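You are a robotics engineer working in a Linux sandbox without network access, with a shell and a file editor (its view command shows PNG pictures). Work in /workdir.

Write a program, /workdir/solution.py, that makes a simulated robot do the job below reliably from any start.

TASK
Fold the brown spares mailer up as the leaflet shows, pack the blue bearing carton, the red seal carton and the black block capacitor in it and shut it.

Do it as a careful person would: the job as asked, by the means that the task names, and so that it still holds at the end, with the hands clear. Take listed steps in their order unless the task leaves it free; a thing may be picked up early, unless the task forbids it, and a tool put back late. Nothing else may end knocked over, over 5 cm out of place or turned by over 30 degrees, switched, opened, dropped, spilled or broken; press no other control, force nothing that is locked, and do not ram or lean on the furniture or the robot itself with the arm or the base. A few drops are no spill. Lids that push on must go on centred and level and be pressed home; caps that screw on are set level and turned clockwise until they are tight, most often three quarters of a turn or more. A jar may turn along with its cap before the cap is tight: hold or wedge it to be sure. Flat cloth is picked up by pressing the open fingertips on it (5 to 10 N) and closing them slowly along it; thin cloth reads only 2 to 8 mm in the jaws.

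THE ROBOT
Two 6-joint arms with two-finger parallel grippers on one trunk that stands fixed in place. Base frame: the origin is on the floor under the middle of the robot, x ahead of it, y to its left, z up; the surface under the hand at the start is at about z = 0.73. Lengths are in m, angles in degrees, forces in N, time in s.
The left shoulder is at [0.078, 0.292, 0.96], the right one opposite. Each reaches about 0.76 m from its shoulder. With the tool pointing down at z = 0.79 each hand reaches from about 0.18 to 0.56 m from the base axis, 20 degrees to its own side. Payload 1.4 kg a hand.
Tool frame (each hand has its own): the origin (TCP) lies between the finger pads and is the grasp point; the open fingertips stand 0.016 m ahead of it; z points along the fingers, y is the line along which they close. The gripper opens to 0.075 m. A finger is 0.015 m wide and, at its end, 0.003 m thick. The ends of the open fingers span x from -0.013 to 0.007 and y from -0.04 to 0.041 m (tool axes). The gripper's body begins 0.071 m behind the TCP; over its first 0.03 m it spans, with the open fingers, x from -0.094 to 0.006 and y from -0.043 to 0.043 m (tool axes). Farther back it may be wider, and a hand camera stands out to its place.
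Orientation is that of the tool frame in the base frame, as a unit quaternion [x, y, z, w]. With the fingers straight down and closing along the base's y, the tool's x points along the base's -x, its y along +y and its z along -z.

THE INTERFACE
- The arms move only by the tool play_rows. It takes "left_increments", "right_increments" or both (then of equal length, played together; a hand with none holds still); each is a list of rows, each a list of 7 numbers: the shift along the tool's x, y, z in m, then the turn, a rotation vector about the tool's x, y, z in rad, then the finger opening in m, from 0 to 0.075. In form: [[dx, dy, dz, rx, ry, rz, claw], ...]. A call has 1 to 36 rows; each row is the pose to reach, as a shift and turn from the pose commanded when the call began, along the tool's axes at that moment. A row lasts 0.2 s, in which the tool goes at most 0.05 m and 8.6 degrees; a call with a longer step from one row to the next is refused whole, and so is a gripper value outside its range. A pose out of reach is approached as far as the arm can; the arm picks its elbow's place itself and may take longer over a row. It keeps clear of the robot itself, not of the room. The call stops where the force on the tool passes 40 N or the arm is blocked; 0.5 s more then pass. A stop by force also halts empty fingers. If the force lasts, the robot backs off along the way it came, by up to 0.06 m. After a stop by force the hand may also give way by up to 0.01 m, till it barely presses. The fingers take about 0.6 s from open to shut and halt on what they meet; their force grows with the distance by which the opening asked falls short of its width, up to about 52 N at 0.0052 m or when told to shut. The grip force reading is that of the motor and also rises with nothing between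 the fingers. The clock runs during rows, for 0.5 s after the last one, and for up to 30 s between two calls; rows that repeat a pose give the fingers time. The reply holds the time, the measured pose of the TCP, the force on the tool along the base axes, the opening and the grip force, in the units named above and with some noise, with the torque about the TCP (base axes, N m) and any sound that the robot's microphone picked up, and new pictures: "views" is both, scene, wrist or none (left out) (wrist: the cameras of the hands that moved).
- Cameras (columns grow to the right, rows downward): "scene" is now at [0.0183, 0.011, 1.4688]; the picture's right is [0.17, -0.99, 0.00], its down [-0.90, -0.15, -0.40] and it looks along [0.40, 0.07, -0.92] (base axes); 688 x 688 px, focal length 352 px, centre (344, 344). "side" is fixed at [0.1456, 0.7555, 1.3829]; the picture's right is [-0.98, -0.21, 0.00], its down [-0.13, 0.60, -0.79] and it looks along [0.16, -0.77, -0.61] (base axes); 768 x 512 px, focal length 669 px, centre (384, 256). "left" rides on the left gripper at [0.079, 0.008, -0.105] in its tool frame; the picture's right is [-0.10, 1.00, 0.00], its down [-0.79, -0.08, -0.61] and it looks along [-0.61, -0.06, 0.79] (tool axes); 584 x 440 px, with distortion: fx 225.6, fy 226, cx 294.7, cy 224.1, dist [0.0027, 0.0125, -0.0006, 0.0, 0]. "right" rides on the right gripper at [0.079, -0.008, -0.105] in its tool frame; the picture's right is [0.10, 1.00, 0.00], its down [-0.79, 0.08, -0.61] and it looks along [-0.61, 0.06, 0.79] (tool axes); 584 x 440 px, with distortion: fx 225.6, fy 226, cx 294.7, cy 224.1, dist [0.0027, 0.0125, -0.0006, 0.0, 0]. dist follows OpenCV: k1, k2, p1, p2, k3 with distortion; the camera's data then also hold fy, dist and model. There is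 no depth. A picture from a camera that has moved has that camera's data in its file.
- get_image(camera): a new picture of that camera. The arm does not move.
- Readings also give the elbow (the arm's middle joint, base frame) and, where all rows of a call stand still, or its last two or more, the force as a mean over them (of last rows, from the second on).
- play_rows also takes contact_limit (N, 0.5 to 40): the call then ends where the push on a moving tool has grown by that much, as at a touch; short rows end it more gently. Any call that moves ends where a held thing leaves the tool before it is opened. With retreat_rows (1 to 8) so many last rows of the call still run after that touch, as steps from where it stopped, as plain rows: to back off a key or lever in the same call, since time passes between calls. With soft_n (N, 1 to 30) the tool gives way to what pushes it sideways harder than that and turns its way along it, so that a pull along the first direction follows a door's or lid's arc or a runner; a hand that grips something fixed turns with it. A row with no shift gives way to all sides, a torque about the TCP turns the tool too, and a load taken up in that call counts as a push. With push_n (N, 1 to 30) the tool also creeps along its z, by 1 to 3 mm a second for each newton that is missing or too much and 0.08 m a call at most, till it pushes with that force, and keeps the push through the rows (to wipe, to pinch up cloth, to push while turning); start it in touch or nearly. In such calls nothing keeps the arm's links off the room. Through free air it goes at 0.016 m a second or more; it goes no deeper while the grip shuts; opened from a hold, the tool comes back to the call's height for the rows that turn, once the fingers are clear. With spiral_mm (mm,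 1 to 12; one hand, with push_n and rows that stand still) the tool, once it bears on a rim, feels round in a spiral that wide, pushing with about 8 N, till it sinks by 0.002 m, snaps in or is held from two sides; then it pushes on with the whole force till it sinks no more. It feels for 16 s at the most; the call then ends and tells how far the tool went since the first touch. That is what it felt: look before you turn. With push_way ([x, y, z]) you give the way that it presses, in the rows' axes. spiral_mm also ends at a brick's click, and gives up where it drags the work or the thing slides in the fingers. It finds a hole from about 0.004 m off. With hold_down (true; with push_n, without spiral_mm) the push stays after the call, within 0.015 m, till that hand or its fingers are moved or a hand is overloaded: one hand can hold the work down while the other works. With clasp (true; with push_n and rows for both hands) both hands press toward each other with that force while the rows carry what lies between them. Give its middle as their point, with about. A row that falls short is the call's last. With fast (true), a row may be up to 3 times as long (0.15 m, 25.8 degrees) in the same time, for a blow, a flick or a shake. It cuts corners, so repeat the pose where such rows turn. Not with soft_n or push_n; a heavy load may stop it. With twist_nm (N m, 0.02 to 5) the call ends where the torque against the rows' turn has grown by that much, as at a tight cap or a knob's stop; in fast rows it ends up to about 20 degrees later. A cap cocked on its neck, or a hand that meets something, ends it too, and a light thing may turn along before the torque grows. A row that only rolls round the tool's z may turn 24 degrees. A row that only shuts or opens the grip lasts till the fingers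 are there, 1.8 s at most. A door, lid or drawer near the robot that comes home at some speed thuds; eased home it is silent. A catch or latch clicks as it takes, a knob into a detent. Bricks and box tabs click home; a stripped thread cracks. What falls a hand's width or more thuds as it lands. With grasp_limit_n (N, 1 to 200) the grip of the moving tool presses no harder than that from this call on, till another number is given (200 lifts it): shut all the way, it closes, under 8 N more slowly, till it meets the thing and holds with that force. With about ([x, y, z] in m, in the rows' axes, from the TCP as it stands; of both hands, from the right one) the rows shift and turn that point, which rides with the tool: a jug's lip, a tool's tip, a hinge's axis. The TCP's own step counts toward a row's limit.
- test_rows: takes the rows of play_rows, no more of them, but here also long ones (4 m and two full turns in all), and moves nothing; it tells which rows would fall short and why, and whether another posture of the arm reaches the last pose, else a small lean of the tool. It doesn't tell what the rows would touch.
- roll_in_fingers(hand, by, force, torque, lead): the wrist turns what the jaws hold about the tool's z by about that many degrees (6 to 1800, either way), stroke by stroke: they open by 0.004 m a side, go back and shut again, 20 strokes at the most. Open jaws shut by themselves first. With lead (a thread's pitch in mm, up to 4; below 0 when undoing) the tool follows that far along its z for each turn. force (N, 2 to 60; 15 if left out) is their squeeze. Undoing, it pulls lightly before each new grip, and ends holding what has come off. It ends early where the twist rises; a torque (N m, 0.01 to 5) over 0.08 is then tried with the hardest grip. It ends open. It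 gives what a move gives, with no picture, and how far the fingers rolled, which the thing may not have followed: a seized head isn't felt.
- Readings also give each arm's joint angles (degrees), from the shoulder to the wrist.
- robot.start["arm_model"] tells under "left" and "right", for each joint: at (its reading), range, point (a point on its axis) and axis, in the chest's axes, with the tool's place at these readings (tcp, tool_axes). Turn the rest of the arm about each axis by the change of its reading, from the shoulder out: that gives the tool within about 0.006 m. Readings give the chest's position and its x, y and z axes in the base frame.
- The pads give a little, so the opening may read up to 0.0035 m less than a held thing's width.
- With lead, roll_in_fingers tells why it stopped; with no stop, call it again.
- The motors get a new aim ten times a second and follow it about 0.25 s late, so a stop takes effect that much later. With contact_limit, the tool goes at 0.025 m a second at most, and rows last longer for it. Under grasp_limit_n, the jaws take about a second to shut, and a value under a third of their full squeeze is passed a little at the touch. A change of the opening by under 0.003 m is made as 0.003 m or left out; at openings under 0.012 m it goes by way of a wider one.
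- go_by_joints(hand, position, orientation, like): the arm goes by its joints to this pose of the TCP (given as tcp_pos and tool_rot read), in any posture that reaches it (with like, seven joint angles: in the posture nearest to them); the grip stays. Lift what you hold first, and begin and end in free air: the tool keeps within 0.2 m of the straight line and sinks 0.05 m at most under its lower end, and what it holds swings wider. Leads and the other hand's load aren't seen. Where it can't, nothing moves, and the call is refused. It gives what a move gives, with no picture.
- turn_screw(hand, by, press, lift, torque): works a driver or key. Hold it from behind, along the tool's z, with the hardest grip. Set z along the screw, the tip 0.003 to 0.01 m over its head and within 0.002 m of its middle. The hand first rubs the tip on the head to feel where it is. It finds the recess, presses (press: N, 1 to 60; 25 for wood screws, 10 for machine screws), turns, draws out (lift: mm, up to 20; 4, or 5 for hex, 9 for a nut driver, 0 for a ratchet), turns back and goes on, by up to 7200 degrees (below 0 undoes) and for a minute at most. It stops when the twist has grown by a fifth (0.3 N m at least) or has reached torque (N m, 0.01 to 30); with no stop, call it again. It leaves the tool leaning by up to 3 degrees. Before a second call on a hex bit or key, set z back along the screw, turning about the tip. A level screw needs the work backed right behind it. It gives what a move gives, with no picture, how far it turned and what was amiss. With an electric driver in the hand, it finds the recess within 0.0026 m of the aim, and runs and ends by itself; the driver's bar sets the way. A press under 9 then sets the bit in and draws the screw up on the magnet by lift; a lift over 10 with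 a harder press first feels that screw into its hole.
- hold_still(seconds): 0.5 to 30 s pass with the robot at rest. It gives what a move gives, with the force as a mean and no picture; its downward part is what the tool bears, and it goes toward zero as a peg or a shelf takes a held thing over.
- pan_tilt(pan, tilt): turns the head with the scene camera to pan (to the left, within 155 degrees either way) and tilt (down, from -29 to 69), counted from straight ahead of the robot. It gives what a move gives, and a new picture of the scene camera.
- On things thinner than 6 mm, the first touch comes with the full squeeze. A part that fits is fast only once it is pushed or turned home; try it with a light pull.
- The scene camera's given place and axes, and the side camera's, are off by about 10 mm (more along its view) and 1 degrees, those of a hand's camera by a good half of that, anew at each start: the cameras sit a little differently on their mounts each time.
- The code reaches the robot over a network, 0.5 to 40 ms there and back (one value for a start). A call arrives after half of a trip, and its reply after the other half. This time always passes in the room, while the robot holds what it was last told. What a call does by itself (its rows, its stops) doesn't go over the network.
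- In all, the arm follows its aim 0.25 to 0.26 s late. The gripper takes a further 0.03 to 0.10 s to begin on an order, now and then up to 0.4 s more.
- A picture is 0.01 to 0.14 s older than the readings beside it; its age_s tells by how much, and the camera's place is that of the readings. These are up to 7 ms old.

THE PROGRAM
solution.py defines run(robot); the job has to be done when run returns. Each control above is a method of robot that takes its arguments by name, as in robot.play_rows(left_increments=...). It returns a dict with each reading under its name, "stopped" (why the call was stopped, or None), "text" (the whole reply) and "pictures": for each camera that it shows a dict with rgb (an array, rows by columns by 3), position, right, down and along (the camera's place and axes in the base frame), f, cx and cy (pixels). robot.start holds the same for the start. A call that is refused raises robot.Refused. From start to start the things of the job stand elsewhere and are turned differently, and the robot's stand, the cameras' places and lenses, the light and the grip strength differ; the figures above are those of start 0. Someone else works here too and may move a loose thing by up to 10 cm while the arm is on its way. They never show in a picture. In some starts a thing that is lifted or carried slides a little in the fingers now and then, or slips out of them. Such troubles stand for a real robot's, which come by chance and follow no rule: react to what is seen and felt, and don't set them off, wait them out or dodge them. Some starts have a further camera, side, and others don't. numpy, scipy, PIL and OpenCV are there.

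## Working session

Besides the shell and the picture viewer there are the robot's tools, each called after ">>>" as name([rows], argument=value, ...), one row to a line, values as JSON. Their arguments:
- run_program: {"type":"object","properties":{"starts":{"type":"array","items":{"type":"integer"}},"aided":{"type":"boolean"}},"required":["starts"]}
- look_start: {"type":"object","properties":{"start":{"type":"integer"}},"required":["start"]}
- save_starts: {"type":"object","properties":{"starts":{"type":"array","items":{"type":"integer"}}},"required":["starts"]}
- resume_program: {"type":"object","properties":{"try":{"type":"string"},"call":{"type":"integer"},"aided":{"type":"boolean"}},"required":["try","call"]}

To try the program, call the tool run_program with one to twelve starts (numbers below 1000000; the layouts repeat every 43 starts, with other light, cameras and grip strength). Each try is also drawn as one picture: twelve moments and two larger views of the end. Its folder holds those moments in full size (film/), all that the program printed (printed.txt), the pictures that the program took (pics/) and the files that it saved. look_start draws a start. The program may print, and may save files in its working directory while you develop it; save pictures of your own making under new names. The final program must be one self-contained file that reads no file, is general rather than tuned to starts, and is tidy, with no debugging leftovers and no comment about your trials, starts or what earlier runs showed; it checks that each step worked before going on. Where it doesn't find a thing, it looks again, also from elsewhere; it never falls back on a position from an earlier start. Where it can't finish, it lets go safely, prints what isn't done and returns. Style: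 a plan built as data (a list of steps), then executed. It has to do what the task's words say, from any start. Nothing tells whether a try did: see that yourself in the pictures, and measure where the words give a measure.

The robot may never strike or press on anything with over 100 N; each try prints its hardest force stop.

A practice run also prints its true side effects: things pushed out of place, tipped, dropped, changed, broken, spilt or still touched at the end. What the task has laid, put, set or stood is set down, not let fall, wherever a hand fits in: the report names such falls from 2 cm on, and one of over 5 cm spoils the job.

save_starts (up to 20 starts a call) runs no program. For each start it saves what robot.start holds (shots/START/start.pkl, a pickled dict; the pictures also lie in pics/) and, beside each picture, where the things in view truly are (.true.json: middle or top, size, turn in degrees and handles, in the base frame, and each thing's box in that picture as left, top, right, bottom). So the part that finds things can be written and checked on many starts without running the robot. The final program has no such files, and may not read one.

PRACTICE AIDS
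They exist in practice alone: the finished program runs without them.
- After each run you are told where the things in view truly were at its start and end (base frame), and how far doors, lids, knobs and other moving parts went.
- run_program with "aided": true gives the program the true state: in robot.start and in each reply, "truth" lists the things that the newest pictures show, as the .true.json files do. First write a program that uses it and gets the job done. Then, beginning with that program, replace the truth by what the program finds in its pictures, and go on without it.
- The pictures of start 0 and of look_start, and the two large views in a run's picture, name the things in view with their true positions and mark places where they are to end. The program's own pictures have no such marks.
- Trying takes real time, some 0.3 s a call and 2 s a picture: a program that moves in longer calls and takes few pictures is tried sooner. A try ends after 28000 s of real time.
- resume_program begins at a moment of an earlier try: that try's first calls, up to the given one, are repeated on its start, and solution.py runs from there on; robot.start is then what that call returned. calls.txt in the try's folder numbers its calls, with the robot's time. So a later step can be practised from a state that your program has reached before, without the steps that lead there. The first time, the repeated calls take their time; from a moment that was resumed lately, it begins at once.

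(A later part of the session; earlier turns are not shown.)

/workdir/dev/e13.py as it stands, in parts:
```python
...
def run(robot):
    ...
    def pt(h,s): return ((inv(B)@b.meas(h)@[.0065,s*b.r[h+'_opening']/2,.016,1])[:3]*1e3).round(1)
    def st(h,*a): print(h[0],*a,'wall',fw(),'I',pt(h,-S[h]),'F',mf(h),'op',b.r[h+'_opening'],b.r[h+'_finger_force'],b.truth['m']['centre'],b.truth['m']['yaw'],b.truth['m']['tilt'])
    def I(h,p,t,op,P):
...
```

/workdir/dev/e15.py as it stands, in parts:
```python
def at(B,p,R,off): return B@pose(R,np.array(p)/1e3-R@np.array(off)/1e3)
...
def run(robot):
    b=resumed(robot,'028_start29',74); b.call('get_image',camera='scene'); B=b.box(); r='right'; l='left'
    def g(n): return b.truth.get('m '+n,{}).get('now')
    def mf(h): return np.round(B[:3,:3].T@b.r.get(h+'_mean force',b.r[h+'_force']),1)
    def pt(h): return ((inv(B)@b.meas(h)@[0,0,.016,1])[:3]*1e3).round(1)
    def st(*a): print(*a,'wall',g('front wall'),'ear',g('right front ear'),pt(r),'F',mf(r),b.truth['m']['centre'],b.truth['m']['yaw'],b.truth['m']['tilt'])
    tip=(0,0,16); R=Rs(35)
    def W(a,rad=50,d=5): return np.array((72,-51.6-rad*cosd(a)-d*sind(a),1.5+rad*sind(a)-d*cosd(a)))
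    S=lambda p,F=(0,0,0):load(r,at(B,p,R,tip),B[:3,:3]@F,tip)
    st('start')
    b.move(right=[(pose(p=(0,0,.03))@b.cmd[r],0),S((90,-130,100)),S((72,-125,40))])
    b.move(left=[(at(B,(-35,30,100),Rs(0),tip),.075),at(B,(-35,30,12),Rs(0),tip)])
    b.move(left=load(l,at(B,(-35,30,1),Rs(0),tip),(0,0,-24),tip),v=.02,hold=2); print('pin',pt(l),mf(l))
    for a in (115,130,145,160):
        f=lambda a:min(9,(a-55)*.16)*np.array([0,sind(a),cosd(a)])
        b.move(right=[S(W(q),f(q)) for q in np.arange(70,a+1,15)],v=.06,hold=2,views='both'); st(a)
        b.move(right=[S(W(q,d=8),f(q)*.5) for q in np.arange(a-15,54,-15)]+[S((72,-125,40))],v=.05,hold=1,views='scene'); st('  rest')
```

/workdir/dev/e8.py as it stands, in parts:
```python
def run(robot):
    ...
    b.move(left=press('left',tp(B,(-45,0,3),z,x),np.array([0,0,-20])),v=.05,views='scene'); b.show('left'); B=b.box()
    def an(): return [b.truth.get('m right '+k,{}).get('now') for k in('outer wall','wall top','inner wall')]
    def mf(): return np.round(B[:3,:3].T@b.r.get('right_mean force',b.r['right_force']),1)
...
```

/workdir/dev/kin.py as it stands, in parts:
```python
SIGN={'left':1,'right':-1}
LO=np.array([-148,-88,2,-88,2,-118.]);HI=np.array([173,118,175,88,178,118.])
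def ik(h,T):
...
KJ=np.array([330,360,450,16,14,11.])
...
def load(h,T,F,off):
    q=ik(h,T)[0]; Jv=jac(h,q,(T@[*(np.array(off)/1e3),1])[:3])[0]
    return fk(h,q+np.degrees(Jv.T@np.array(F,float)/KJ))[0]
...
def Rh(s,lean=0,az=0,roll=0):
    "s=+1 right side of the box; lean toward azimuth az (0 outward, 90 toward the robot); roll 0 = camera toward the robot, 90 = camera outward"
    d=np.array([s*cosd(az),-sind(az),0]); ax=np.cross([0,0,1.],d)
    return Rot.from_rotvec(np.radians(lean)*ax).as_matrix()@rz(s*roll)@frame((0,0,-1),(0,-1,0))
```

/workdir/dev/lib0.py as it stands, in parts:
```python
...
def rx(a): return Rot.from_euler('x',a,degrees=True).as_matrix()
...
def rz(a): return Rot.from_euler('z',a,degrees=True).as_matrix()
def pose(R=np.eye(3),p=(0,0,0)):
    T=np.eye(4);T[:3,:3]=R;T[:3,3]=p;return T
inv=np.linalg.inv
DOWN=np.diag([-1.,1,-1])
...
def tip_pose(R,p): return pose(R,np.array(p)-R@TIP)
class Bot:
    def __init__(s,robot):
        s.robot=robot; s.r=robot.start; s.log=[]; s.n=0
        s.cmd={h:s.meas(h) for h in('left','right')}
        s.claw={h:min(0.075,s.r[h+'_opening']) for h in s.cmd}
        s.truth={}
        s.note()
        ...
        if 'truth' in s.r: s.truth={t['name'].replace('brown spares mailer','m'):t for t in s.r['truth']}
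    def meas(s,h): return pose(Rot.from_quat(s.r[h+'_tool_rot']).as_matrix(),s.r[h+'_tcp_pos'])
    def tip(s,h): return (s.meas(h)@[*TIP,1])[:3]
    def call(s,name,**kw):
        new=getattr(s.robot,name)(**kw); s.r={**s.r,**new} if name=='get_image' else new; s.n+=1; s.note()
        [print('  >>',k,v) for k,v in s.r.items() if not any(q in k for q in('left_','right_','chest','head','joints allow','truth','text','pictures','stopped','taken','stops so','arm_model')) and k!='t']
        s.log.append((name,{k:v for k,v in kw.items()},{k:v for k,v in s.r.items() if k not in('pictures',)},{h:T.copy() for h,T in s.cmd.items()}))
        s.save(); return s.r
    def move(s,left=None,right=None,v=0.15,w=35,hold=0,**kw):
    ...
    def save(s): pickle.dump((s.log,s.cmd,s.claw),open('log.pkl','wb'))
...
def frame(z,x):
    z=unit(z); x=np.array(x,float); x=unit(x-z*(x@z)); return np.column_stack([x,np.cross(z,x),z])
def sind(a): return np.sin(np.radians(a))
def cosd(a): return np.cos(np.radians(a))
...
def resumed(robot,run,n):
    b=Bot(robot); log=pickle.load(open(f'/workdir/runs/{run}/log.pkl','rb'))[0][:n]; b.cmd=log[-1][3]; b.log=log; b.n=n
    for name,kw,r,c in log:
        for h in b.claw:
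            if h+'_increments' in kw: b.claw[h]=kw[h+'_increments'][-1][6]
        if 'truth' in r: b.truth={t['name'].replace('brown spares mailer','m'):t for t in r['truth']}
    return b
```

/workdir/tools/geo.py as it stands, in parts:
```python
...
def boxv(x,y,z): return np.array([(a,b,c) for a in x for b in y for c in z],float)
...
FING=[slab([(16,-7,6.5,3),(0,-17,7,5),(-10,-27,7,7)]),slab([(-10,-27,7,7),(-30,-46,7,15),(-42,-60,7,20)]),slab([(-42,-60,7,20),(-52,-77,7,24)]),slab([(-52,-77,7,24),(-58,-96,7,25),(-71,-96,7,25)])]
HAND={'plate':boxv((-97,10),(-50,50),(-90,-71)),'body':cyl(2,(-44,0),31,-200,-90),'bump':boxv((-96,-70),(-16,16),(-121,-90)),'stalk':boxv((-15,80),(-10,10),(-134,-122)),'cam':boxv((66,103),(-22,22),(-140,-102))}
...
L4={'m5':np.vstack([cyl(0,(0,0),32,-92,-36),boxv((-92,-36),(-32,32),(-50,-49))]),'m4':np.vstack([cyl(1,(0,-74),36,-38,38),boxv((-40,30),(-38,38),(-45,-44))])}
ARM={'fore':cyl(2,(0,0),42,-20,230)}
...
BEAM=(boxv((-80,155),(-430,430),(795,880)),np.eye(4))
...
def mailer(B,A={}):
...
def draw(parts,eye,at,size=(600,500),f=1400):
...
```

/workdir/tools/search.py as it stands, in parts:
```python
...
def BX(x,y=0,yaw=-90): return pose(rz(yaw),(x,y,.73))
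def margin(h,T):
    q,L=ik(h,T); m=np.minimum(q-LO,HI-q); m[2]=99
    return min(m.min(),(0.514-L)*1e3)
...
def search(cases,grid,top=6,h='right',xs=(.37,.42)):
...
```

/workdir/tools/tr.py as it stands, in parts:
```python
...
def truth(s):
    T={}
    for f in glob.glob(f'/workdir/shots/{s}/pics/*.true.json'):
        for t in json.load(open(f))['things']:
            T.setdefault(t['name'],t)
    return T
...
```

```bash
cd /workdir; cat > tools/sim.py <<'E'
"""local stand-in for the robot and the mailer, from measured figures"""
exec(open('/workdir/tools/search.py').read())
Q0=np.array([0,0,13.76,-13.76,90,0])
PARTS={'f':('front wall','base',(0,-51.6,0),(-1,0,0),180),'b':('back wall','base',(0,51.6,0),(1,0,0),180),'lid':('lid','b',(0,114.5,0),(1,0,0),164),'tuck':('tuck flap','lid',(0,214,0),(1,0,0),155)}
for k,sx,n in(('l',-1,'left'),('r',1,'right')):
    a=(0,-sx,0)
    PARTS.update({'ef'+k:(n+' front ear','f',(sx*90,0,0),a,57),'eb'+k:(n+' back ear','b',(sx*90,0,0),a,57),'w'+k:(n+' lid wing','lid',(sx*82.2,0,0),a,91),
     'o'+k:(n+' outer wall','base',(sx*93.3,0,0),a,103),'t'+k:(n+' wall top','o'+k,(sx*156.3,0,0),a,98),'i'+k:(n+' inner wall','t'+k,(sx*163.1,0,0),a,96)})
def vec(v): return ' '.join(f'{x:.6g}' for x in np.ravel(v))
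class Sim:
    class Refused(Exception): pass
    def __init__(s,B,A={},seed=0,err=0,items=(),rest=None,mu=.8,kc=1.43):
        rng=s.rng=np.random.default_rng(seed); meshes=[]
        def geom(n,v,**kw):
            meshes.append(f'<mesh name="{n}" vertex="{vec(v/1e3)}"/>'); return f'<geom name="{n}" type="mesh" mesh="{n}" '+' '.join(f'{k}="{x}"' for k,x in kw.items())+'/>'
        arms=''
        for h,sg in SIGN.items():
            H=h[0].upper(); c=dict(contype=2 if sg>0 else 4,conaffinity=1+(4 if sg>0 else 2),mass=.01,friction='.5 .005 .0001')
            J=lambda i,ax:f'<joint name="{H}{i}" axis="{vec(ax)}" stiffness="{KJ[i]}" damping="{KJ[i]*.09}" armature="{KJ[i]*.003}" frictionloss="{(.5,.5,.5,.04,.04,.03)[i]}"/><inertial pos="0 0 0" mass=".2" diaginertia="1e-4 1e-4 1e-4"/>'
            fing=''.join(f'<body gravcomp="1"><joint name="{H}f{p}" type="slide" axis="0 {t} 0" armature="2" damping="150"/>'+''.join(geom(f'{H}.f{p}{i}',v*[1,t,1],**{**c,'friction':f'{mu} .005 .0001'}) for i,v in enumerate(FING))+'</body>' for p,t in(('p',1),('m',-1)))
            arms+=f'<body pos=".06 {.3*sg} .96" gravcomp="1">{J(0,(0,0,-sg))}<body pos=".02 0 0" gravcomp="1">{J(1,(0,1,0))}<body pos="0 0 .264" gravcomp="1">{J(2,(0,1,0))}{geom(H+".fore",ARM["fore"],**c)}<body pos="0 0 .2523" gravcomp="1">{J(3,(0,1,0))}'+''.join(geom(H+'.'+k,v+[0,0,73.9],**c) for k,v in L4.items())+f'<body pos="0 0 .0739" gravcomp="1">{J(4,(-sg,0,0))}<body gravcomp="1">{J(5,(0,0,-sg))}<body name="{H}" pos=".0442 0 .1663" gravcomp="1">'+''.join(geom(H+'.'+k,v,**c) for k,v in HAND.items())+fing+'</body>'*7
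        M=mailer(np.eye(4)); M['base']=(M['base'][0]*[91.8/93.3,1,1],0)
        for k in 'lr': M['i'+k]=(np.clip(M['i'+k][0],-221.5,221.5),0)
        card=dict(density=150,friction='.45 .005 .0001',contype=1,conaffinity=1)
        def tree(k):
            o=geom('M.'+k,M[k][0],**card)
            for n,(_,par,p,ax,w) in PARTS.items():
                if par==k: o+=f'<body name="{n}"><joint name="{n}" pos="{vec(np.array(p)/1e3)}" axis="{vec(ax)}" stiffness="{kc*w/1e3}" damping="{kc*w/1e3*.03}" armature="2e-5" range="-60 182"/>{tree(n)}</body>'
            return o
        its=''.join(f'<body name="{n}" pos="{p[0]} {p[1]} {.73+z[2]/2}" euler="0 0 {a}"><freejoint/><geom name="I.{n}" type="box" size="{vec(np.array(z)/2)}" mass=".04" friction=".5 .005 .0001"/></body>' for n,p,a,z in items)
        ex=''.join(f'<exclude body1="o{k}" body2="i{k}"/>' for k in 'lr')
        body=f'<body name="base"><freejoint name="box"/>{tree("base")}</body>'+its+arms+geom('beam',BEAM[0],contype=0,conaffinity=7)
        s.m=m=mujoco.MjModel.from_xml_string(f'<mujoco><option timestep=".002" integrator="implicitfast" cone="elliptic" impratio="10"><flag multiccd="enable"/></option><default><geom solref=".005 1" solimp=".95 .99 .001"/></default><asset>{"".join(meshes)}</asset><worldbody><geom name="table" type="plane" size="2 2 1" pos="0 0 .73" friction=".45 .005 .0001" conaffinity="7"/>{body}</worldbody><contact>{ex}</contact><equality>'+''.join(f'<joint joint1="{H}fp" joint2="{H}fm"/>' for H in 'LR')+'</equality></mujoco>')
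        s.d=d=mujoco.MjData(m); ad=lambda n:m.joint(n).qposadr[0]
        d.qpos[:7]=[*(B[:3,3]+[0,0,.0015]),*np.roll(Rot.from_matrix(B[:3,:3]).as_quat(),1)]
        s.ci=np.array([ad(k) for k in PARTS]); d.qpos[s.ci]=m.qpos_spring[s.ci]=np.radians([A.get(k,0) for k in PARTS])
        s.ji={h:np.array([ad(f'{h[0].upper()}{i}') for i in range(6)]) for h in SIGN}; s.fi={h:[m.joint(h[0].upper()+'f'+p) for p in 'pm'] for h in SIGN}
        s.E={h:pose(Rot.from_rotvec(np.radians(rng.normal(0,2*err,3))).as_matrix(),rng.normal(0,.002*err,3)*[1,1,.7]) for h in SIGN}
        s.cmd={h:tip_pose(DOWN,[.28,.25*g,.95]) for h,g in SIGN.items()}; s.claw={h:.075 for h in SIGN}; s.aim=dict(s.claw); s.lim={h:52 for h in SIGN}; s.items=items
        for h in SIGN:
            s.set(h,s.cmd[h]); d.qpos[s.ji[h]]=m.qpos_spring[s.ji[h]]
            for j in s.fi[h]: d.qpos[j.qposadr[0]]=.0375
        s.gn=[m.geom(i).name for i in range(m.ngeom)]; s.touch={}; s.hi=np.degrees(d.qpos[s.ci]); s.film=[]; s.F={h:np.zeros(3) for h in SIGN}; s.peak=0; s.latch={}
        mujoco.mj_forward(m,d); s.start=s.reply()
    def set(s,h,T):
        q=ik(h,T@s.E[h])[0]; s.m.qpos_spring[s.ji[h]]=np.radians(np.clip(q,LO,HI)-Q0)
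    def tool(s,h): b=s.d.body(h[0].upper()); return pose(b.xmat.reshape(3,3),b.xpos)
    def op(s,h): return sum(s.d.qpos[j.qposadr[0]] for j in s.fi[h])
    def ang(s): return dict(zip(PARTS,np.degrees(s.d.qpos[s.ci])))
    def box(s): b=s.d.body('base'); return pose(b.xmat.reshape(3,3),b.xpos)@pose(p=(0,0,-.0015))
    def tick(s):
        m,d=s.m,s.d
        for _ in range(5):
            for h in SIGN:
                s.aim[h]+=np.clip(s.claw[h]-s.aim[h],-.0005,.0005); f=np.clip(1e4*((s.aim[h] or -.003)-s.op(h)),-s.lim[h],40)
                if s.op(h)<=0: f=max(f,-2e4*s.op(h))
                for j in s.fi[h]: d.qfrc_applied[j.dofadr[0]]=f
            mujoco.mj_step(m,d,2)
        q=d.qpos[s.ci]; p=m.qpos_spring[s.ci]; y=np.radians(14.5); s.hi=np.maximum(s.hi,np.degrees(q))
        m.qpos_spring[s.ci]=np.where(q<p-y*1.5,p-.62*(p-y*1.5-q)*.2,np.maximum(p,.62*(q-y)))
        f6=np.zeros(6); F={h:np.zeros(3) for h in SIGN}; acc={}
        for i,c in enumerate(d.contact[:d.ncon]):
            a,b=s.gn[c.geom1],s.gn[c.geom2]
            if a[:2] not in('L.','R.') and b[:2] not in('L.','R.'): continue
            mujoco.mj_contactForce(m,d,i,f6); f=c.frame.reshape(3,3).T@f6[:3]; k=tuple(sorted((a,b),key=lambda n:n[:2] not in('L.','R.'))); acc[k]=acc.get(k,0)+f6[0]
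            for h in SIGN: H=h[0].upper()+'.'; F[h]+=f*((b[:2]==H)-(a[:2]==H))
        for k,f in acc.items(): s.touch[k]=max(s.touch.get(k,0),f)
        for h in SIGN: s.F[h]=.7*s.F[h]+.3*F[h]; s.peak=max(s.peak,np.linalg.norm(s.F[h]))
    def reply(s,stopped=None,**ex):
        r=dict(t=round(s.d.time,1),stopped=stopped,pictures={},**ex); B=s.box()
        for h in SIGN:
            T=s.tool(h)@inv(s.E[h]); r.update({h+'_tcp_pos':list(T[:3,3]),h+'_tool_rot':list(Rot.from_matrix(T[:3,:3]).as_quat()),h+'_opening':round(max(s.op(h),0),4),h+'_force':list((s.F[h]+s.rng.normal(0,.6,3)).round(1)),h+'_finger_force':round(-s.d.qfrc_applied[s.fi[h][0].dofadr[0]],1)})
        yaw=lambda R:round(np.degrees(np.arctan2(R[1,0],R[0,0])))
        r['truth']=[dict(name='m',centre=list((B[:3,3]+[0,0,.001]).round(3)),yaw=yaw(B),tilt=round(np.degrees(np.arccos(min(B[2,2],1)))))]+[dict(name='m '+PARTS[k][0],now=round(a,1)) for k,a in s.ang().items()]+[dict(name=n,centre=list(s.d.body(n).xpos.round(3)),yaw=yaw(s.d.body(n).xmat.reshape(3,3)),size=z) for n,_,_,z in s.items]
        return r
    def wait(s,t):
        for _ in range(int(t/.02)): s.tick()
    def hold_still(s,seconds): s.wait(seconds); return s.reply()
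    def get_image(s,camera): return s.reply()
    def pan_tilt(s,pan,tilt): return s.reply()
    def play_rows(s,left_increments=None,right_increments=None,grasp_limit_n=None,views=None):
        R={h:r for h,r in(('left',left_increments),('right',right_increments)) if r}; C={h:s.cmd[h] for h in R}; prev={h:np.zeros(6) for h in R}
        for h in R:
            if grasp_limit_n: s.lim[h]=min(52,grasp_limit_n)
        P=lambda h,v:C[h]@pose(Rot.from_rotvec(v[3:]).as_matrix(),v[:3])
        for i in range(len(next(iter(R.values())))):
            row={h:np.array(R[h][i][:6]) for h in R}; shut=False
            for h in R:
                if margin(h,P(h,row[h]))<-1: s.wait(.5); return s.reply(**{h+' hand out of reach':f'row {i+1} {ik(h,P(h,row[h]))}'})
                shut|=abs(s.claw[h]-R[h][i][6])>.002 and np.allclose(row[h],prev[h],atol=1e-6); s.claw[h]=R[h][i][6]
            for k in range(1,11):
                for h in R: s.cmd[h]=P(h,prev[h]+(row[h]-prev[h])*k/10); s.set(h,s.cmd[h])
                s.tick()
                if max(np.linalg.norm(s.F[h]) for h in R)>40 and k==10:
                    for h in R: s.cmd[h]=s.tool(h)@inv(s.E[h]); s.set(h,s.cmd[h])
                    s.wait(.5); return s.reply('force')
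            if shut: s.wait(.8)
            prev=row
        s.wait(.5); return s.reply()
    def parts(s):
        out={}; m,d=s.m,s.d
        for i,n in enumerate(s.gn):
            if n in('table','beam') or n.endswith('fore'): continue
            k=m.geom_dataid[i]; v=m.mesh_vert[m.mesh_vertadr[k]:m.mesh_vertadr[k]+m.mesh_vertnum[k]] if k>=0 else boxv(*[(-z,z) for z in m.geom_size[i]])
            out[n]=(v*1e3,pose(d.geom_xmat[i].reshape(3,3).copy(),d.geom_xpos[i].copy()))
        return out
    def snap(s): s.film.append((s.parts(),s.box()))
    def sheet(s,eye=(.35,-.5,.4),cols=4,size=(400,330),f=750,at=(0,.02,.07),last=12):
        save([draw(p,(B0@[*eye,1])[:3],(B0@[*at,1])[:3],size,f) for p,B in s.film[-last:] for B0 in[pose(rz(-90),[*B[:2,3],.73])]],cols)
    def hits(s,lim=.5):
        o=' '.join(f'{a}|{b[2:] if b[:2]=="M." else b}:{f:.0f}' for (a,b),f in sorted(s.touch.items()) if f>lim); s.touch={}; return o
E
cat > /tmp/t1.py <<'E'
exec(open('/workdir/tools/sim.py').read())
Bot.save=lambda s:None
S=Sim(BX(.42),dict(f=62)); t=time.time()
src=open('/workdir/dev/e15.py').read().replace("resumed(robot,'028_start29',74)","Bot(robot)").replace("def at(","def at_(").replace("st(a)","st(a); robot.snap(); print(robot.hits())")
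exec(src); run(S); print(time.time()-t,S.d.time); S.sheet()
E
python /tmp/t1.py
```

```text
start wall 62.0 ear 0.0 [ 250. -140.  220.] F [0.4 0.8 0.2] [np.float64(0.42), np.float64(0.0), np.float64(0.731)] -90 0
pin [-35.7  32.    2.7] [-0.6  0.7 26.7]
115 wall 129.9 ear -5.1 [ 68.5 -19.9  50.2] F [-2.4 -4.7  4.1] [np.float64(0.42), np.float64(-0.0), np.float64(0.731)] -90 0
L.fm0|base:20 L.fp0|base:14 R.fm0|f:12
  rest wall 71.4 ear -0.1 [  72.2 -125.4   40. ] F [-0.  -0.7  0.4] [np.float64(0.42), np.float64(-0.0), np.float64(0.731)] -90 0
130 wall 135.4 ear -10.1 [ 68.3 -15.7  45.1] F [-2.6 -5.1  4.9] [np.float64(0.421), np.float64(-0.001), np.float64(0.731)] -89 0
L.fm0|base:14 L.fp0|base:15 R.fm0|f:12
  rest wall 75.2 ear -0.0 [  72.2 -125.4   40. ] F [-0.2 -0.3 -0.2] [np.float64(0.421), np.float64(-0.001), np.float64(0.731)] -89 0
145 wall 144.2 ear -19.6 [67.3 -9.2 38.1] F [-2.1 -5.8  9.2] [np.float64(0.421), np.float64(-0.001), np.float64(0.731)] -89 0
L.fm0|base:14 L.fp0|base:16 R.fm0|f:11 R.fm1|f:1
  rest wall 80.8 ear -0.0 [  72.2 -125.4   40. ] F [ 0.4 -0.8  0.6] [np.float64(0.421), np.float64(-0.001), np.float64(0.731)] -89 0
160 wall 156.7 ear -61.4 [67.  -2.4 26.9] F [-1.5 -2.1  8.8] [np.float64(0.422), np.float64(-0.001), np.float64(0.731)] -89 0
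L.fm0|base:13 L.fp0|base:16 R.fm0|f:11 R.fm1|f:5
  rest wall 88.1 ear -23.6 [  72.2 -125.4   40. ] F [0.5 0.8 1. ] [np.float64(0.422), np.float64(-0.001), np.float64(0.731)] -89 0
8.309849262237549 38.50000000000109
```

```bash
cd /workdir; cat > /tmp/f1.py <<'E'
exec(open('/workdir/tools/geo.py').read())
import glob
D=[];seen=set()
for f in sorted(glob.glob('runs/0*/log.pkl')):
    L=pickle.load(open(f,'rb'))[0]; prev={}
    for name,kw,r,c in L:
        for h in SIGN:
            if name!='play_rows' or h+'_increments' not in kw: continue
            if r['stopped'] or any('reach' in k for k in r) or any(k in kw for k in('push_n','soft_n','contact_limit')): prev['bad']=1
            if prev.get('bad'): continue
            M=pose(Rot.from_quat(r[h+'_tool_rot']).as_matrix(),r[h+'_tcp_pos']); q=ik(h,M)[0]; qc=ik(h,c[h])[0]
            key=(h,tuple(M[:3,3]))
            rows=np.array(kw[h+'_increments'])
            if key not in seen and np.linalg.norm(r[h+'_force'])<2.2 and M[2,3]>.765:
                seen.add(key); D.append((f[5:16],h,q,q-qc,(M[:3,3]-c[h][:3,3])*1e3))
print(len(D))
for d in D[::max(1,len(D)//34)]: print(d[0],d[1][0],d[2].round(0),d[3].round(2),d[4].round(1))
E
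python /tmp/f1.py
```

```text
112
006_start9/ l [ 10.   6. 114.  61.  90.  10.] [-0.14  0.07  0.11 -0.1  -0.25 -0.25] [-0.2  0.1 -0.7]
006_start9/ r [20. 36. 88. 56. 91. 20.] [ 0.01 -0.08  0.12 -0.09  0.51 -0.34] [ 0.4 -1.6 -0.1]
006_start9/ r [44. 46. 80. 53. 90. 44.] [ 0.11 -0.39  0.79 -0.64  0.08 -0.23] [-1.1 -0.4 -0.5]
007_start9/ r [ 10.   5. 113.  61.  90.  11.] [ 0.22 -0.06 -0.09 -0.03  0.27  0.56] [0.6 0.7 0.5]
008_start29 l [ 10.   6. 114.  61.  90.  10.] [ 0.04  0.18  0.16 -0.22 -0.02 -0.3 ] [-0.1  0.  -1.4]
008_start29 r [ 1. 48. 95. 37. 56. -1.] [-0.06  0.28 -0.12  0.09  0.56 -0.21] [-0.4 -1.9 -2.3]
009_start29 r [ 10.   6. 113.  62.  90.  10.] [ 0.09  0.12 -0.35  0.57 -0.06  0.32] [-0.7  0.7  1.2]
009_start29 r [  7.  36. 103.  41.  91.   6.] [-0.12 -0.21  0.35  0.05  0.56 -0.15] [-1.6 -2.6  0.2]
009_start29 r [ 10.  36. 102.  40.  79.   9.] [ 0.29  0.2  -0.38  0.21  0.41  0.12] [ 0.8  0.8 -0.1]
009_start29 r [  1.  37. 104.  40.  60.   0.] [ 0.17 -0.07  0.11 -0.12  0.34  0.49] [-0.3  0.5 -0.3]
009_start29 r [ -1.  37. 103.  41.  61.  -3.] [ 0.11  0.17 -0.07  0.11  0.68  0.24] [-0.6 -0.9 -1.5]
009_start29 r [ -8.  37. 111.  35.  66.  62.] [ 0.07 -0.37  0.29 -0.18  0.26  0.38] [-0.  -0.1  0.7]
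010_start29 r [ 10.   6. 113.  61.  90.  10.] [ 0.06  0.22 -0.39  0.51 -0.06  0.29] [-0.3  0.6  0.9]
010_start29 r [ 52.  33. 115.  24.  99. -39.] [ 0.11  0.32 -0.07 -0.02 -0.03  0.35] [-1.1  0.2 -1.7]
010_start29 r [ 50.  31. 111.  30.  99. -41.] [ 0.23 -0.09  0.4  -0.35  0.61  0.45] [-0.7 -0.8 -0.3]
010_start29 r [ 46.  36. 103.  34.  98. -45.] [ 0.15  0.06 -0.12  0.12  0.48  0.39] [ 0.1 -0.1  0.4]
010_start29 r [ 56.  26. 118.  30.  98. -35.] [ 0.06  0.    0.26  0.1  -0.07  0.03] [-1.7 -1.5 -0.9]
010_start29 r [ 42.  44.  94.  35.  97. -49.] [ 0.13  0.1  -0.49  0.65  0.38  0.39] [0.  0.1 1.4]
011_start29 l [ 10.   6. 114.  61.  90.  10.] [ 0.02  0.16  0.18 -0.34  0.   -0.32] [ 0.3  0.1 -1.5]
011_start29 r [ 51.  35. 106.  39.  90. -40.] [-0.07  0.05  0.19 -0.26 -0.23 -0.04] [-0.4 -0.1 -1.1]
011_start29 r [ 53.  33. 109.  38.  90. -38.] [ 0.07 -0.39  0.55 -0.26  0.13 -0.06] [-0.9 -1.2  0.4]
011_start29 r [ 47.  39.  98.  48.  85. -46.] [-0.09 -0.21  0.29 -0.26  0.13 -0.08] [ 0.6 -0.8  0.2]
012_start29 r [ 43.  29. 120.  19.  81. -48.] [ 0.11  0.28 -0.02  0.64 -0.35  0.03] [-3.8 -1.1 -1.8]
012_start29 r [ 44.  24. 121.  24.  79. -47.] [ 0.15 -0.35  0.35 -0.2   0.37  0.34] [-0.5 -0.6  0.7]
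013_start29 l [ 10.   6. 114.  61.  90.  10.] [-0.05  0.28  0.02 -0.18 -0.02 -0.28] [ 0.5  0.3 -1.3]
013_start29 r [ 50.  22. 126.  11.  98. -44.] [-0.14  0.08 -0.31  0.44  0.02  0.3 ] [ 0.5 -0.5  0.4]
015_start29 r [ 50.  22. 126.  11.  98. -44.] [-0.06  0.08 -0.08 -0.03  0.05  0.27] [ 0.4 -0.  -0.1]
015_start29 r [ 49.  28. 127.   2.  99. -46.] [ 0.17  0.02  0.28 -0.46 -0.15  0.39] [-1.5  1.  -1. ]
015_start29 r [ 43.  29. 113.  27.  86. -50.] [-0.14 -0.3   0.08 -0.05  0.02  0.13] [ 0.9 -0.3  1.5]
015_start29 r [ 52.  25. 137. -10. 104. -48.] [-0.2  -0.21  0.09 -0.12 -0.3  -0.  ] [0.6 0.  0.7]
015_start29 r [ 51.  25. 135. -12. 106. -50.] [ 0.1   0.23  0.24 -0.77  0.08  0.28] [-0.3  0.6 -1.1]
016_start29 l [20. 47. 95. 21. 53. 27.] [ 0.14 -0.21  0.26  0.11  0.19  0.03] [-1.6 -0.1  0.1]
016_start29 r [ 49.  31. 112.  32.  96. -45.] [ 0.13 -0.08  0.12  0.03  0.11 -0.13] [-0.7 -0.2  0.1]
017_start29 r [ 10.   5. 113.  61.  90.  10.] [-0.02 -0.   -0.12  0.21 -0.13  0.09] [-0.3  0.3  0.6]
018_start29 r [  4.  39. 103.  38.  73.   4.] [ 0.03  0.21  0.08 -0.06  0.54  0.07] [-0.9 -1.3 -2. ]
018_start29 r [  8.  33. 100.  45.  73.   8.] [-0.1   0.1   0.18 -0.32 -0.32  0.02] [ 0.   0.3 -1. ]
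021_start29 r [ 49.  19. 156. -36.  91. -50.] [ 0.08 -0.43 -0.39  1.03  0.15  0.12] [0.5 0.6 1.3]
025_start29 l [ 37.  23. 118.  24.  73. -49.] [-0.15  0.03  0.23 -0.01 -0.12 -0.53] [-0.5  1.5 -1.1]
```

```bash
cd /workdir; cat > dev/st.py <<'E'
HINGES={'f':('front wall',None,(0,-51.6),(-1,0),180),'b':('back wall',None,(0,51.6),(1,0),180),'lid':('lid','b',(0,114.5),(1,0),164),'tuck':('tuck flap','lid',(0,214),(1,0),155)}
for k,sx,n in(('l',-1,'left'),('r',1,'right')):
    for key,nm,par,x,w in(('ef','front ear','f',90,57),('eb','back ear','b',90,57),('w','lid wing','lid',82.2,91),('o','outer wall',None,93.3,103),('t','wall top','o'+k,156.3,98),('i','inner wall','t'+k,163.1,96)):
        HINGES[key+k]=(n+' '+nm,par,(sx*x,0),(0,-sx),w)
def panel(k,A):
    if k is None: return pose(p=(0,0,1.5))
    _,par,p,ax,_=HINGES[k]; R=Rot.from_rotvec(np.radians(A.get(k,0))*np.array([*ax,0.])).as_matrix(); p=np.array([*p,0.])
    return panel(par,A)@pose(R,p-R@p)
def spot(k,A,p): return (panel(k,A)@[*p,1])[:3]
def setof(q): return max(0,.62*(q-14.5))
def effort(k,A,p,rest=0):
    "force at p on panel k that holds it at A[k]"
    T=panel(k,A); _,_,h,ax,w=HINGES[k]; r=abs(np.cross([*ax,0],np.array([p[0]-h[0],p[1]-h[1],0]))[2])
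    return T[:3,2]*1.43*w*np.radians(max(0,A[k]-max(rest,setof(A[k]))))/r
HAND_OF={1:'right',-1:'left'}; K={1:'r',-1:'l'}; TIPM=(0,0,16)
class Job:
    def __init__(s,b): s.b=b; s.A={}; s.look()
    def look(s,tag=None,views='scene'):
        b=s.b
        if views: b.call('get_image',camera=views)
        s.B=b.box(); s.A.update({k:b.truth['m '+v[0]]['now'] for k,v in HINGES.items() if 'm '+v[0] in b.truth})
        if tag: s.say(tag)
    def say(s,tag):
        b=s.b; m=b.truth['m']; print(b.n,tag,' '.join(f'{k}={a:.0f}' for k,a in s.A.items() if abs(a)>2.5),'|',*np.round(m['centre'],3),m['yaw'],m['tilt'],'|',*[f'{h[0]}{s.tip(h).round(0).astype(int)}{np.round(s.B[:3,:3].T@b.r[h+"_force"]).astype(int)}' for h in SIGN],b.robot.hits() if hasattr(b.robot,'hits') else '')
        if hasattr(b.robot,'snap'): b.robot.snap()
    def tip(s,h,off=TIPM): return (inv(s.B)@s.b.meas(h)@[*np.array(off)/1e3,1])[:3]*1e3
    def T(s,h,p,R,F=None,off=TIPM):
        T=at(s.B,p,R,off); return T if F is None else load(h,T,s.B[:3,:3]@F,off)
    def go(s,h,path,**kw): return s.b.move(**{h:path},**kw)
    def park(s,h): return tip_pose(DOWN,[.27,.27*SIGN[h],.93])
    def hold_pose(s,g,a,F=0,up=0,r=30):
        return s.T(HAND_OF[g],np.array((g*55,-51.6-r*cosd(a),1.5+r*sind(a)+up)),rx(90-a)@Rh(g,15,0,90),(0,0,-F))
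    def hold(s,g):
        h=HAND_OF[g]; a=s.A['f']; s.rest_f=a
        s.go(h,[(s.hold_pose(g,a,r=110),.045),s.hold_pose(g,a)]); s.go(h,(None,0.),grasp_limit_n=200)
        s.go(h,s.hold_pose(g,88,14))
    def unhold(s,g):
        h=HAND_OF[g]; a=s.rest_f
        s.go(h,[s.hold_pose(g,a,2),(None,.04),s.hold_pose(g,a,r=110),s.park(h)])
    def stroke(s,h,k,p,R,angles,A=None,d=6,gain=1,**kw):
        path=[]
        for q in angles:
            Q={**s.A,**(A or {}),k:q}; path.append(s.T(h,spot(k,Q,(*p,-d)),R,gain*effort(k,Q,p,s.A[k])))
        s.go(h,path,**kw)
    def back_wall(s,g=1):
        h=HAND_OF[g]; o=HAND_OF[-g]; R=Rh(g,58,15,-10)
        s.b.move(**{o:s.hold_pose(-g,s.rest_f-10,0,55),h:[(s.T(h,(g*200,150,150),R),0),s.T(h,(g*175,150,28),R)]}); s.look('lifted')
        s.go(h,s.T(h,(g*92,160,24),R)); s.look('under')
        s.b.move(**{o:s.hold_pose(-g,s.rest_f,14),h:s.T(h,(g*88,150,45),R)}); s.look('down')
        path=[]
        for q,y in((40,160),(55,140),(70,120),(85,105)):
            Q=dict(b=q); path.append(s.T(h,spot('b',Q,(g*80,y,-6)),R,effort('b',Q,(0,y))))
        for T in path: s.go(h,T,v=.08); s.look('up')
        s.stroke(h,'b',(g*78,103),R,(95,),v=.08); s.look('95')
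E
cat > /tmp/t2.py <<'E'
exec(open('/workdir/tools/sim.py').read()); Bot.save=lambda s:None
exec(open('/workdir/dev/st.py').read())
S=Sim(BX(.40),dict(f=77)); J=Job(Bot(S)); J.hold(-1); J.look('held'); J.back_wall(); S.sheet(eye=(.12,.6,.35),at=(.03,.05,.08))
E
python /tmp/t2.py
```

```text
5 held f=88 | 0.4 -0.0 0.731 -90 0 | l[-55 -53  31][ 0  1 12] r[ 250 -120  220][-1  0  1] L.fm0|f:30 L.fm1|f:30 L.fp0|f:31 L.fp1|f:28
7 lifted f=65 b=-5 | 0.398 0.001 0.782 -90 2 | l[-55 -63  83][ 0 -1  0] r[176 152  29][1 0 0] L.fm0|f:42 L.fm1|f:42 L.fp0|f:46 L.fp1|f:44
9 under f=70 | 0.4 0.011 0.784 -88 4 | l[-53 -64  82][-4  0  0] r[110 155  23][ 3 -1  0] L.fm0|f:41 L.fm1|f:41 L.fp0|f:45 L.fp1|f:52 R.fp0|wr:2 R.fp1|wr:5
11 down f=86 b=4 wr=40 | 0.394 0.018 0.737 -85 7 | l[-55 -57  30][-3 -4 20] r[106 151  42][ 2 -1 -1] L.fm0|f:49 L.fm1|f:39 L.fp0|f:46 L.fp1|f:51 R.fp0|wr:2 R.fp1|wr:6
13 up f=85 b=11 lid=8 wr=77 | 0.397 0.02 0.737 -84 7 | l[-55 -58  29][-2 -3 15] r[ 91 139  64][4 1 1] L.fm0|f:36 L.fm1|f:39 L.fp0|f:38 L.fp1|f:37 R.fp0|wr:5
15 up f=79 b=30 lid=29 wr=90 | 0.395 0.019 0.731 -85 0 | l[-55 -57  29][-1 -2 14] r[ 86 112  70][5 1 1] L.fm0|f:38 L.fm1|f:39 L.fp0|f:38 L.fp1|f:38 R.fp0|wr:5
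17 up f=79 b=32 lid=39 wr=99 | 0.393 0.018 0.731 -86 0 | l[-56 -57  28][ 0  1 13] r[81 85 64][3 2 1] L.fm0|f:37 L.fm1|f:41 L.fp0|f:40 L.fp1|f:39 R.fp0|wr:5
19 up f=79 b=8 lid=21 wr=52 | 0.392 0.017 0.731 -87 0 | l[-56 -57  28][-1 -2 11] r[76 58 54][ 1 -1  0] L.fm0|f:36 L.fm1|f:37 L.fp0|f:36 L.fp1|f:37 R.fp0|wr:4
21 95 f=79 b=8 lid=21 wr=52 | 0.392 0.017 0.731 -88 0 | l[-55 -58  27][-1 -2 10] r[76 43 52][0 0 0] L.fm0|f:28 L.fm1|f:30 L.fp0|f:30 L.fp1|f:29
```

View /tmp/v/a.png

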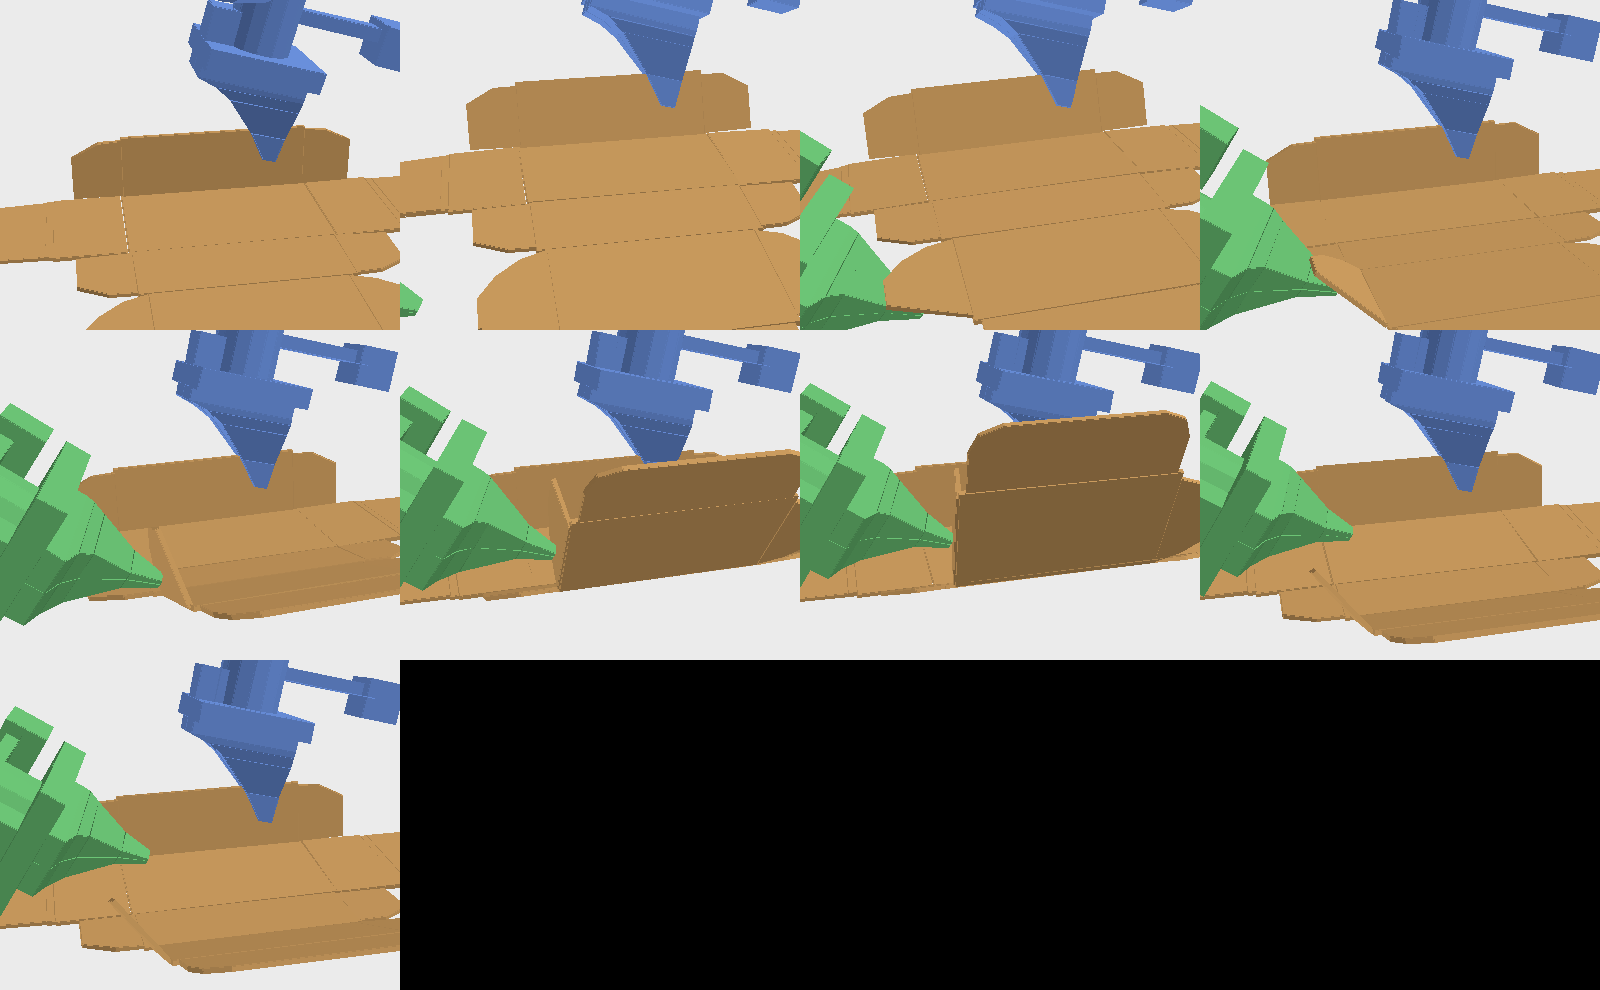

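```bash
cd /workdir; python - <<'E'
s=open('dev/st.py').read(); s=s[:s.index("    def back_wall")]
s+='''    def front_ear(s,g,top=150):
        h=HAND_OF[g]; k='ef'+K[g]; R=Rh(g,20,0,60); p=(g*124,-92); A=s.A
        s.go(h,[(s.T(h,spot(k,A,(*p,-30))+[0,0,70],R),0),s.T(h,spot(k,A,(*p,-22)),R)])
        s.stroke(h,k,p,R,np.linspace(10,top,9),v=.08); s.look('ear')
        s.stroke(h,k,p,R,(top-40,top-70),d=18,gain=0); s.go(h,pose(p=(0,0,.08))@s.b.cmd[h]); s.look('ear rest')
    def outer(s,g):
        h=HAND_OF[g]; o=HAND_OF[-g]; R=Rh(g,40,0,0); k=K[g]
        s.b.move(**{o:s.hold_pose(-g,s.rest_f-5,0,60),h:[(s.T(h,(g*270,0,120),R),0),s.T(h,(g*260,0,14),R)]}); s.look('lifted')
        s.go(h,s.T(h,(g*185,0,14),R)); s.look('under')
        s.b.move(**{o:s.hold_pose(-g,88,14),h:s.T(h,(g*160,0,22),R)},v=.06); s.look('down')
        s.stroke(h,'o'+k,(g*145,0),R,(35,50),v=.08); s.look('50')
        s.stroke(h,'o'+k,(g*145,0),Rh(g,25),(70,92),v=.08); s.look('90')
'''
open('dev/st.py','w').write(s)
E
cat > /tmp/t2.py <<'E'
exec(open('/workdir/tools/sim.py').read()); Bot.save=lambda s:None
exec(open('/workdir/dev/st.py').read())
S=Sim(BX(.43),dict(f=77)); J=Job(Bot(S)); J.hold(-1); J.look('held'); J.front_ear(1); J.outer(1); S.sheet(eye=(.1,.6,.3),at=(.08,0,.07))
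E
python /tmp/t2.py
```

```text
5 held f=88 | 0.43 -0.0 0.731 -90 0 | l[-55 -53  31][ 0  0 12] r[ 250 -150  220][-1  0  1] L.fm0|f:30 L.fm1|f:30 L.fp0|f:31 L.fp1|f:28
8 ear f=89 efr=135 | 0.426 0.002 0.731 -90 0 | l[-56 -52  29][ 0 -2 10] r[ 69 -25  44][5 3 2] L.fm0|f:33 L.fm1|f:34 L.fp0|f:34 L.fp1|f:32 L.plate|R.fp3:14 L.plate|R.plate:22 R.fm0|efr:2 R.fp0|efr:3
11 ear rest f=89 efr=76 | 0.425 0.002 0.731 -90 0 | l[-56 -52  29][-1  0  8] r[114 -21 122][ 0  0 -1] L.fm0|f:31 L.fm1|f:31 L.fp0|f:32 L.fp1|f:29 L.plate|R.fp3:2 L.plate|R.plate:3 R.fp0|efr:2
13 lifted f=66 b=-4 efr=76 | 0.422 0.003 0.786 -90 7 | l[-55 -59  89][-1 -1 -1] r[262   3  14][0 0 1] L.fm0|f:43 L.fm1|f:43 L.fp0|f:47 L.fp1|f:40
15 under f=66 efr=76 tr=9 ir=9 | 0.417 0.018 0.779 -89 9 | l[-53 -59  86][-2 -1  0] r[205   4  11][3 0 0] L.fm0|f:45 L.fm1|f:35 L.fp0|f:37 L.fp1|f:40 R.fp1|ir:5
17 down f=89 efr=76 or=14 tr=26 ir=25 | 0.411 0.022 0.731 -88 0 | l[-55 -51  29][ 0  0 10] r[166   3  21][1 0 1] L.fm0|f:36 L.fm1|f:37 L.fp0|f:37 L.fp1|f:35 R.fp1|ir:4
19 50 f=89 efr=85 or=45 tr=16 ir=8 | 0.412 0.028 0.731 -89 0 | l[-55 -52  29][-2 -1  8] r[138   2  38][2 0 0] L.fm0|f:34 L.fm1|f:36 L.fp0|f:35 L.fp1|f:35 R.fp0|ir:10 R.fp0|or:2 R.fp0|tr:6 R.fp1|ir:1 R.fp2|ir:2 R.fp3|ir:3
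21 90 f=89 efr=90 or=89 tr=16 ir=8 | 0.412 0.028 0.731 -88 0 | l[-56 -51  28][-3 -2  8] r[98 -1 53][2 1 0] L.fm0|f:29 L.fm1|f:30 L.fp0|f:31 L.fp1|f:28 R.fp0|or:2 R.fp0|tr:2
```

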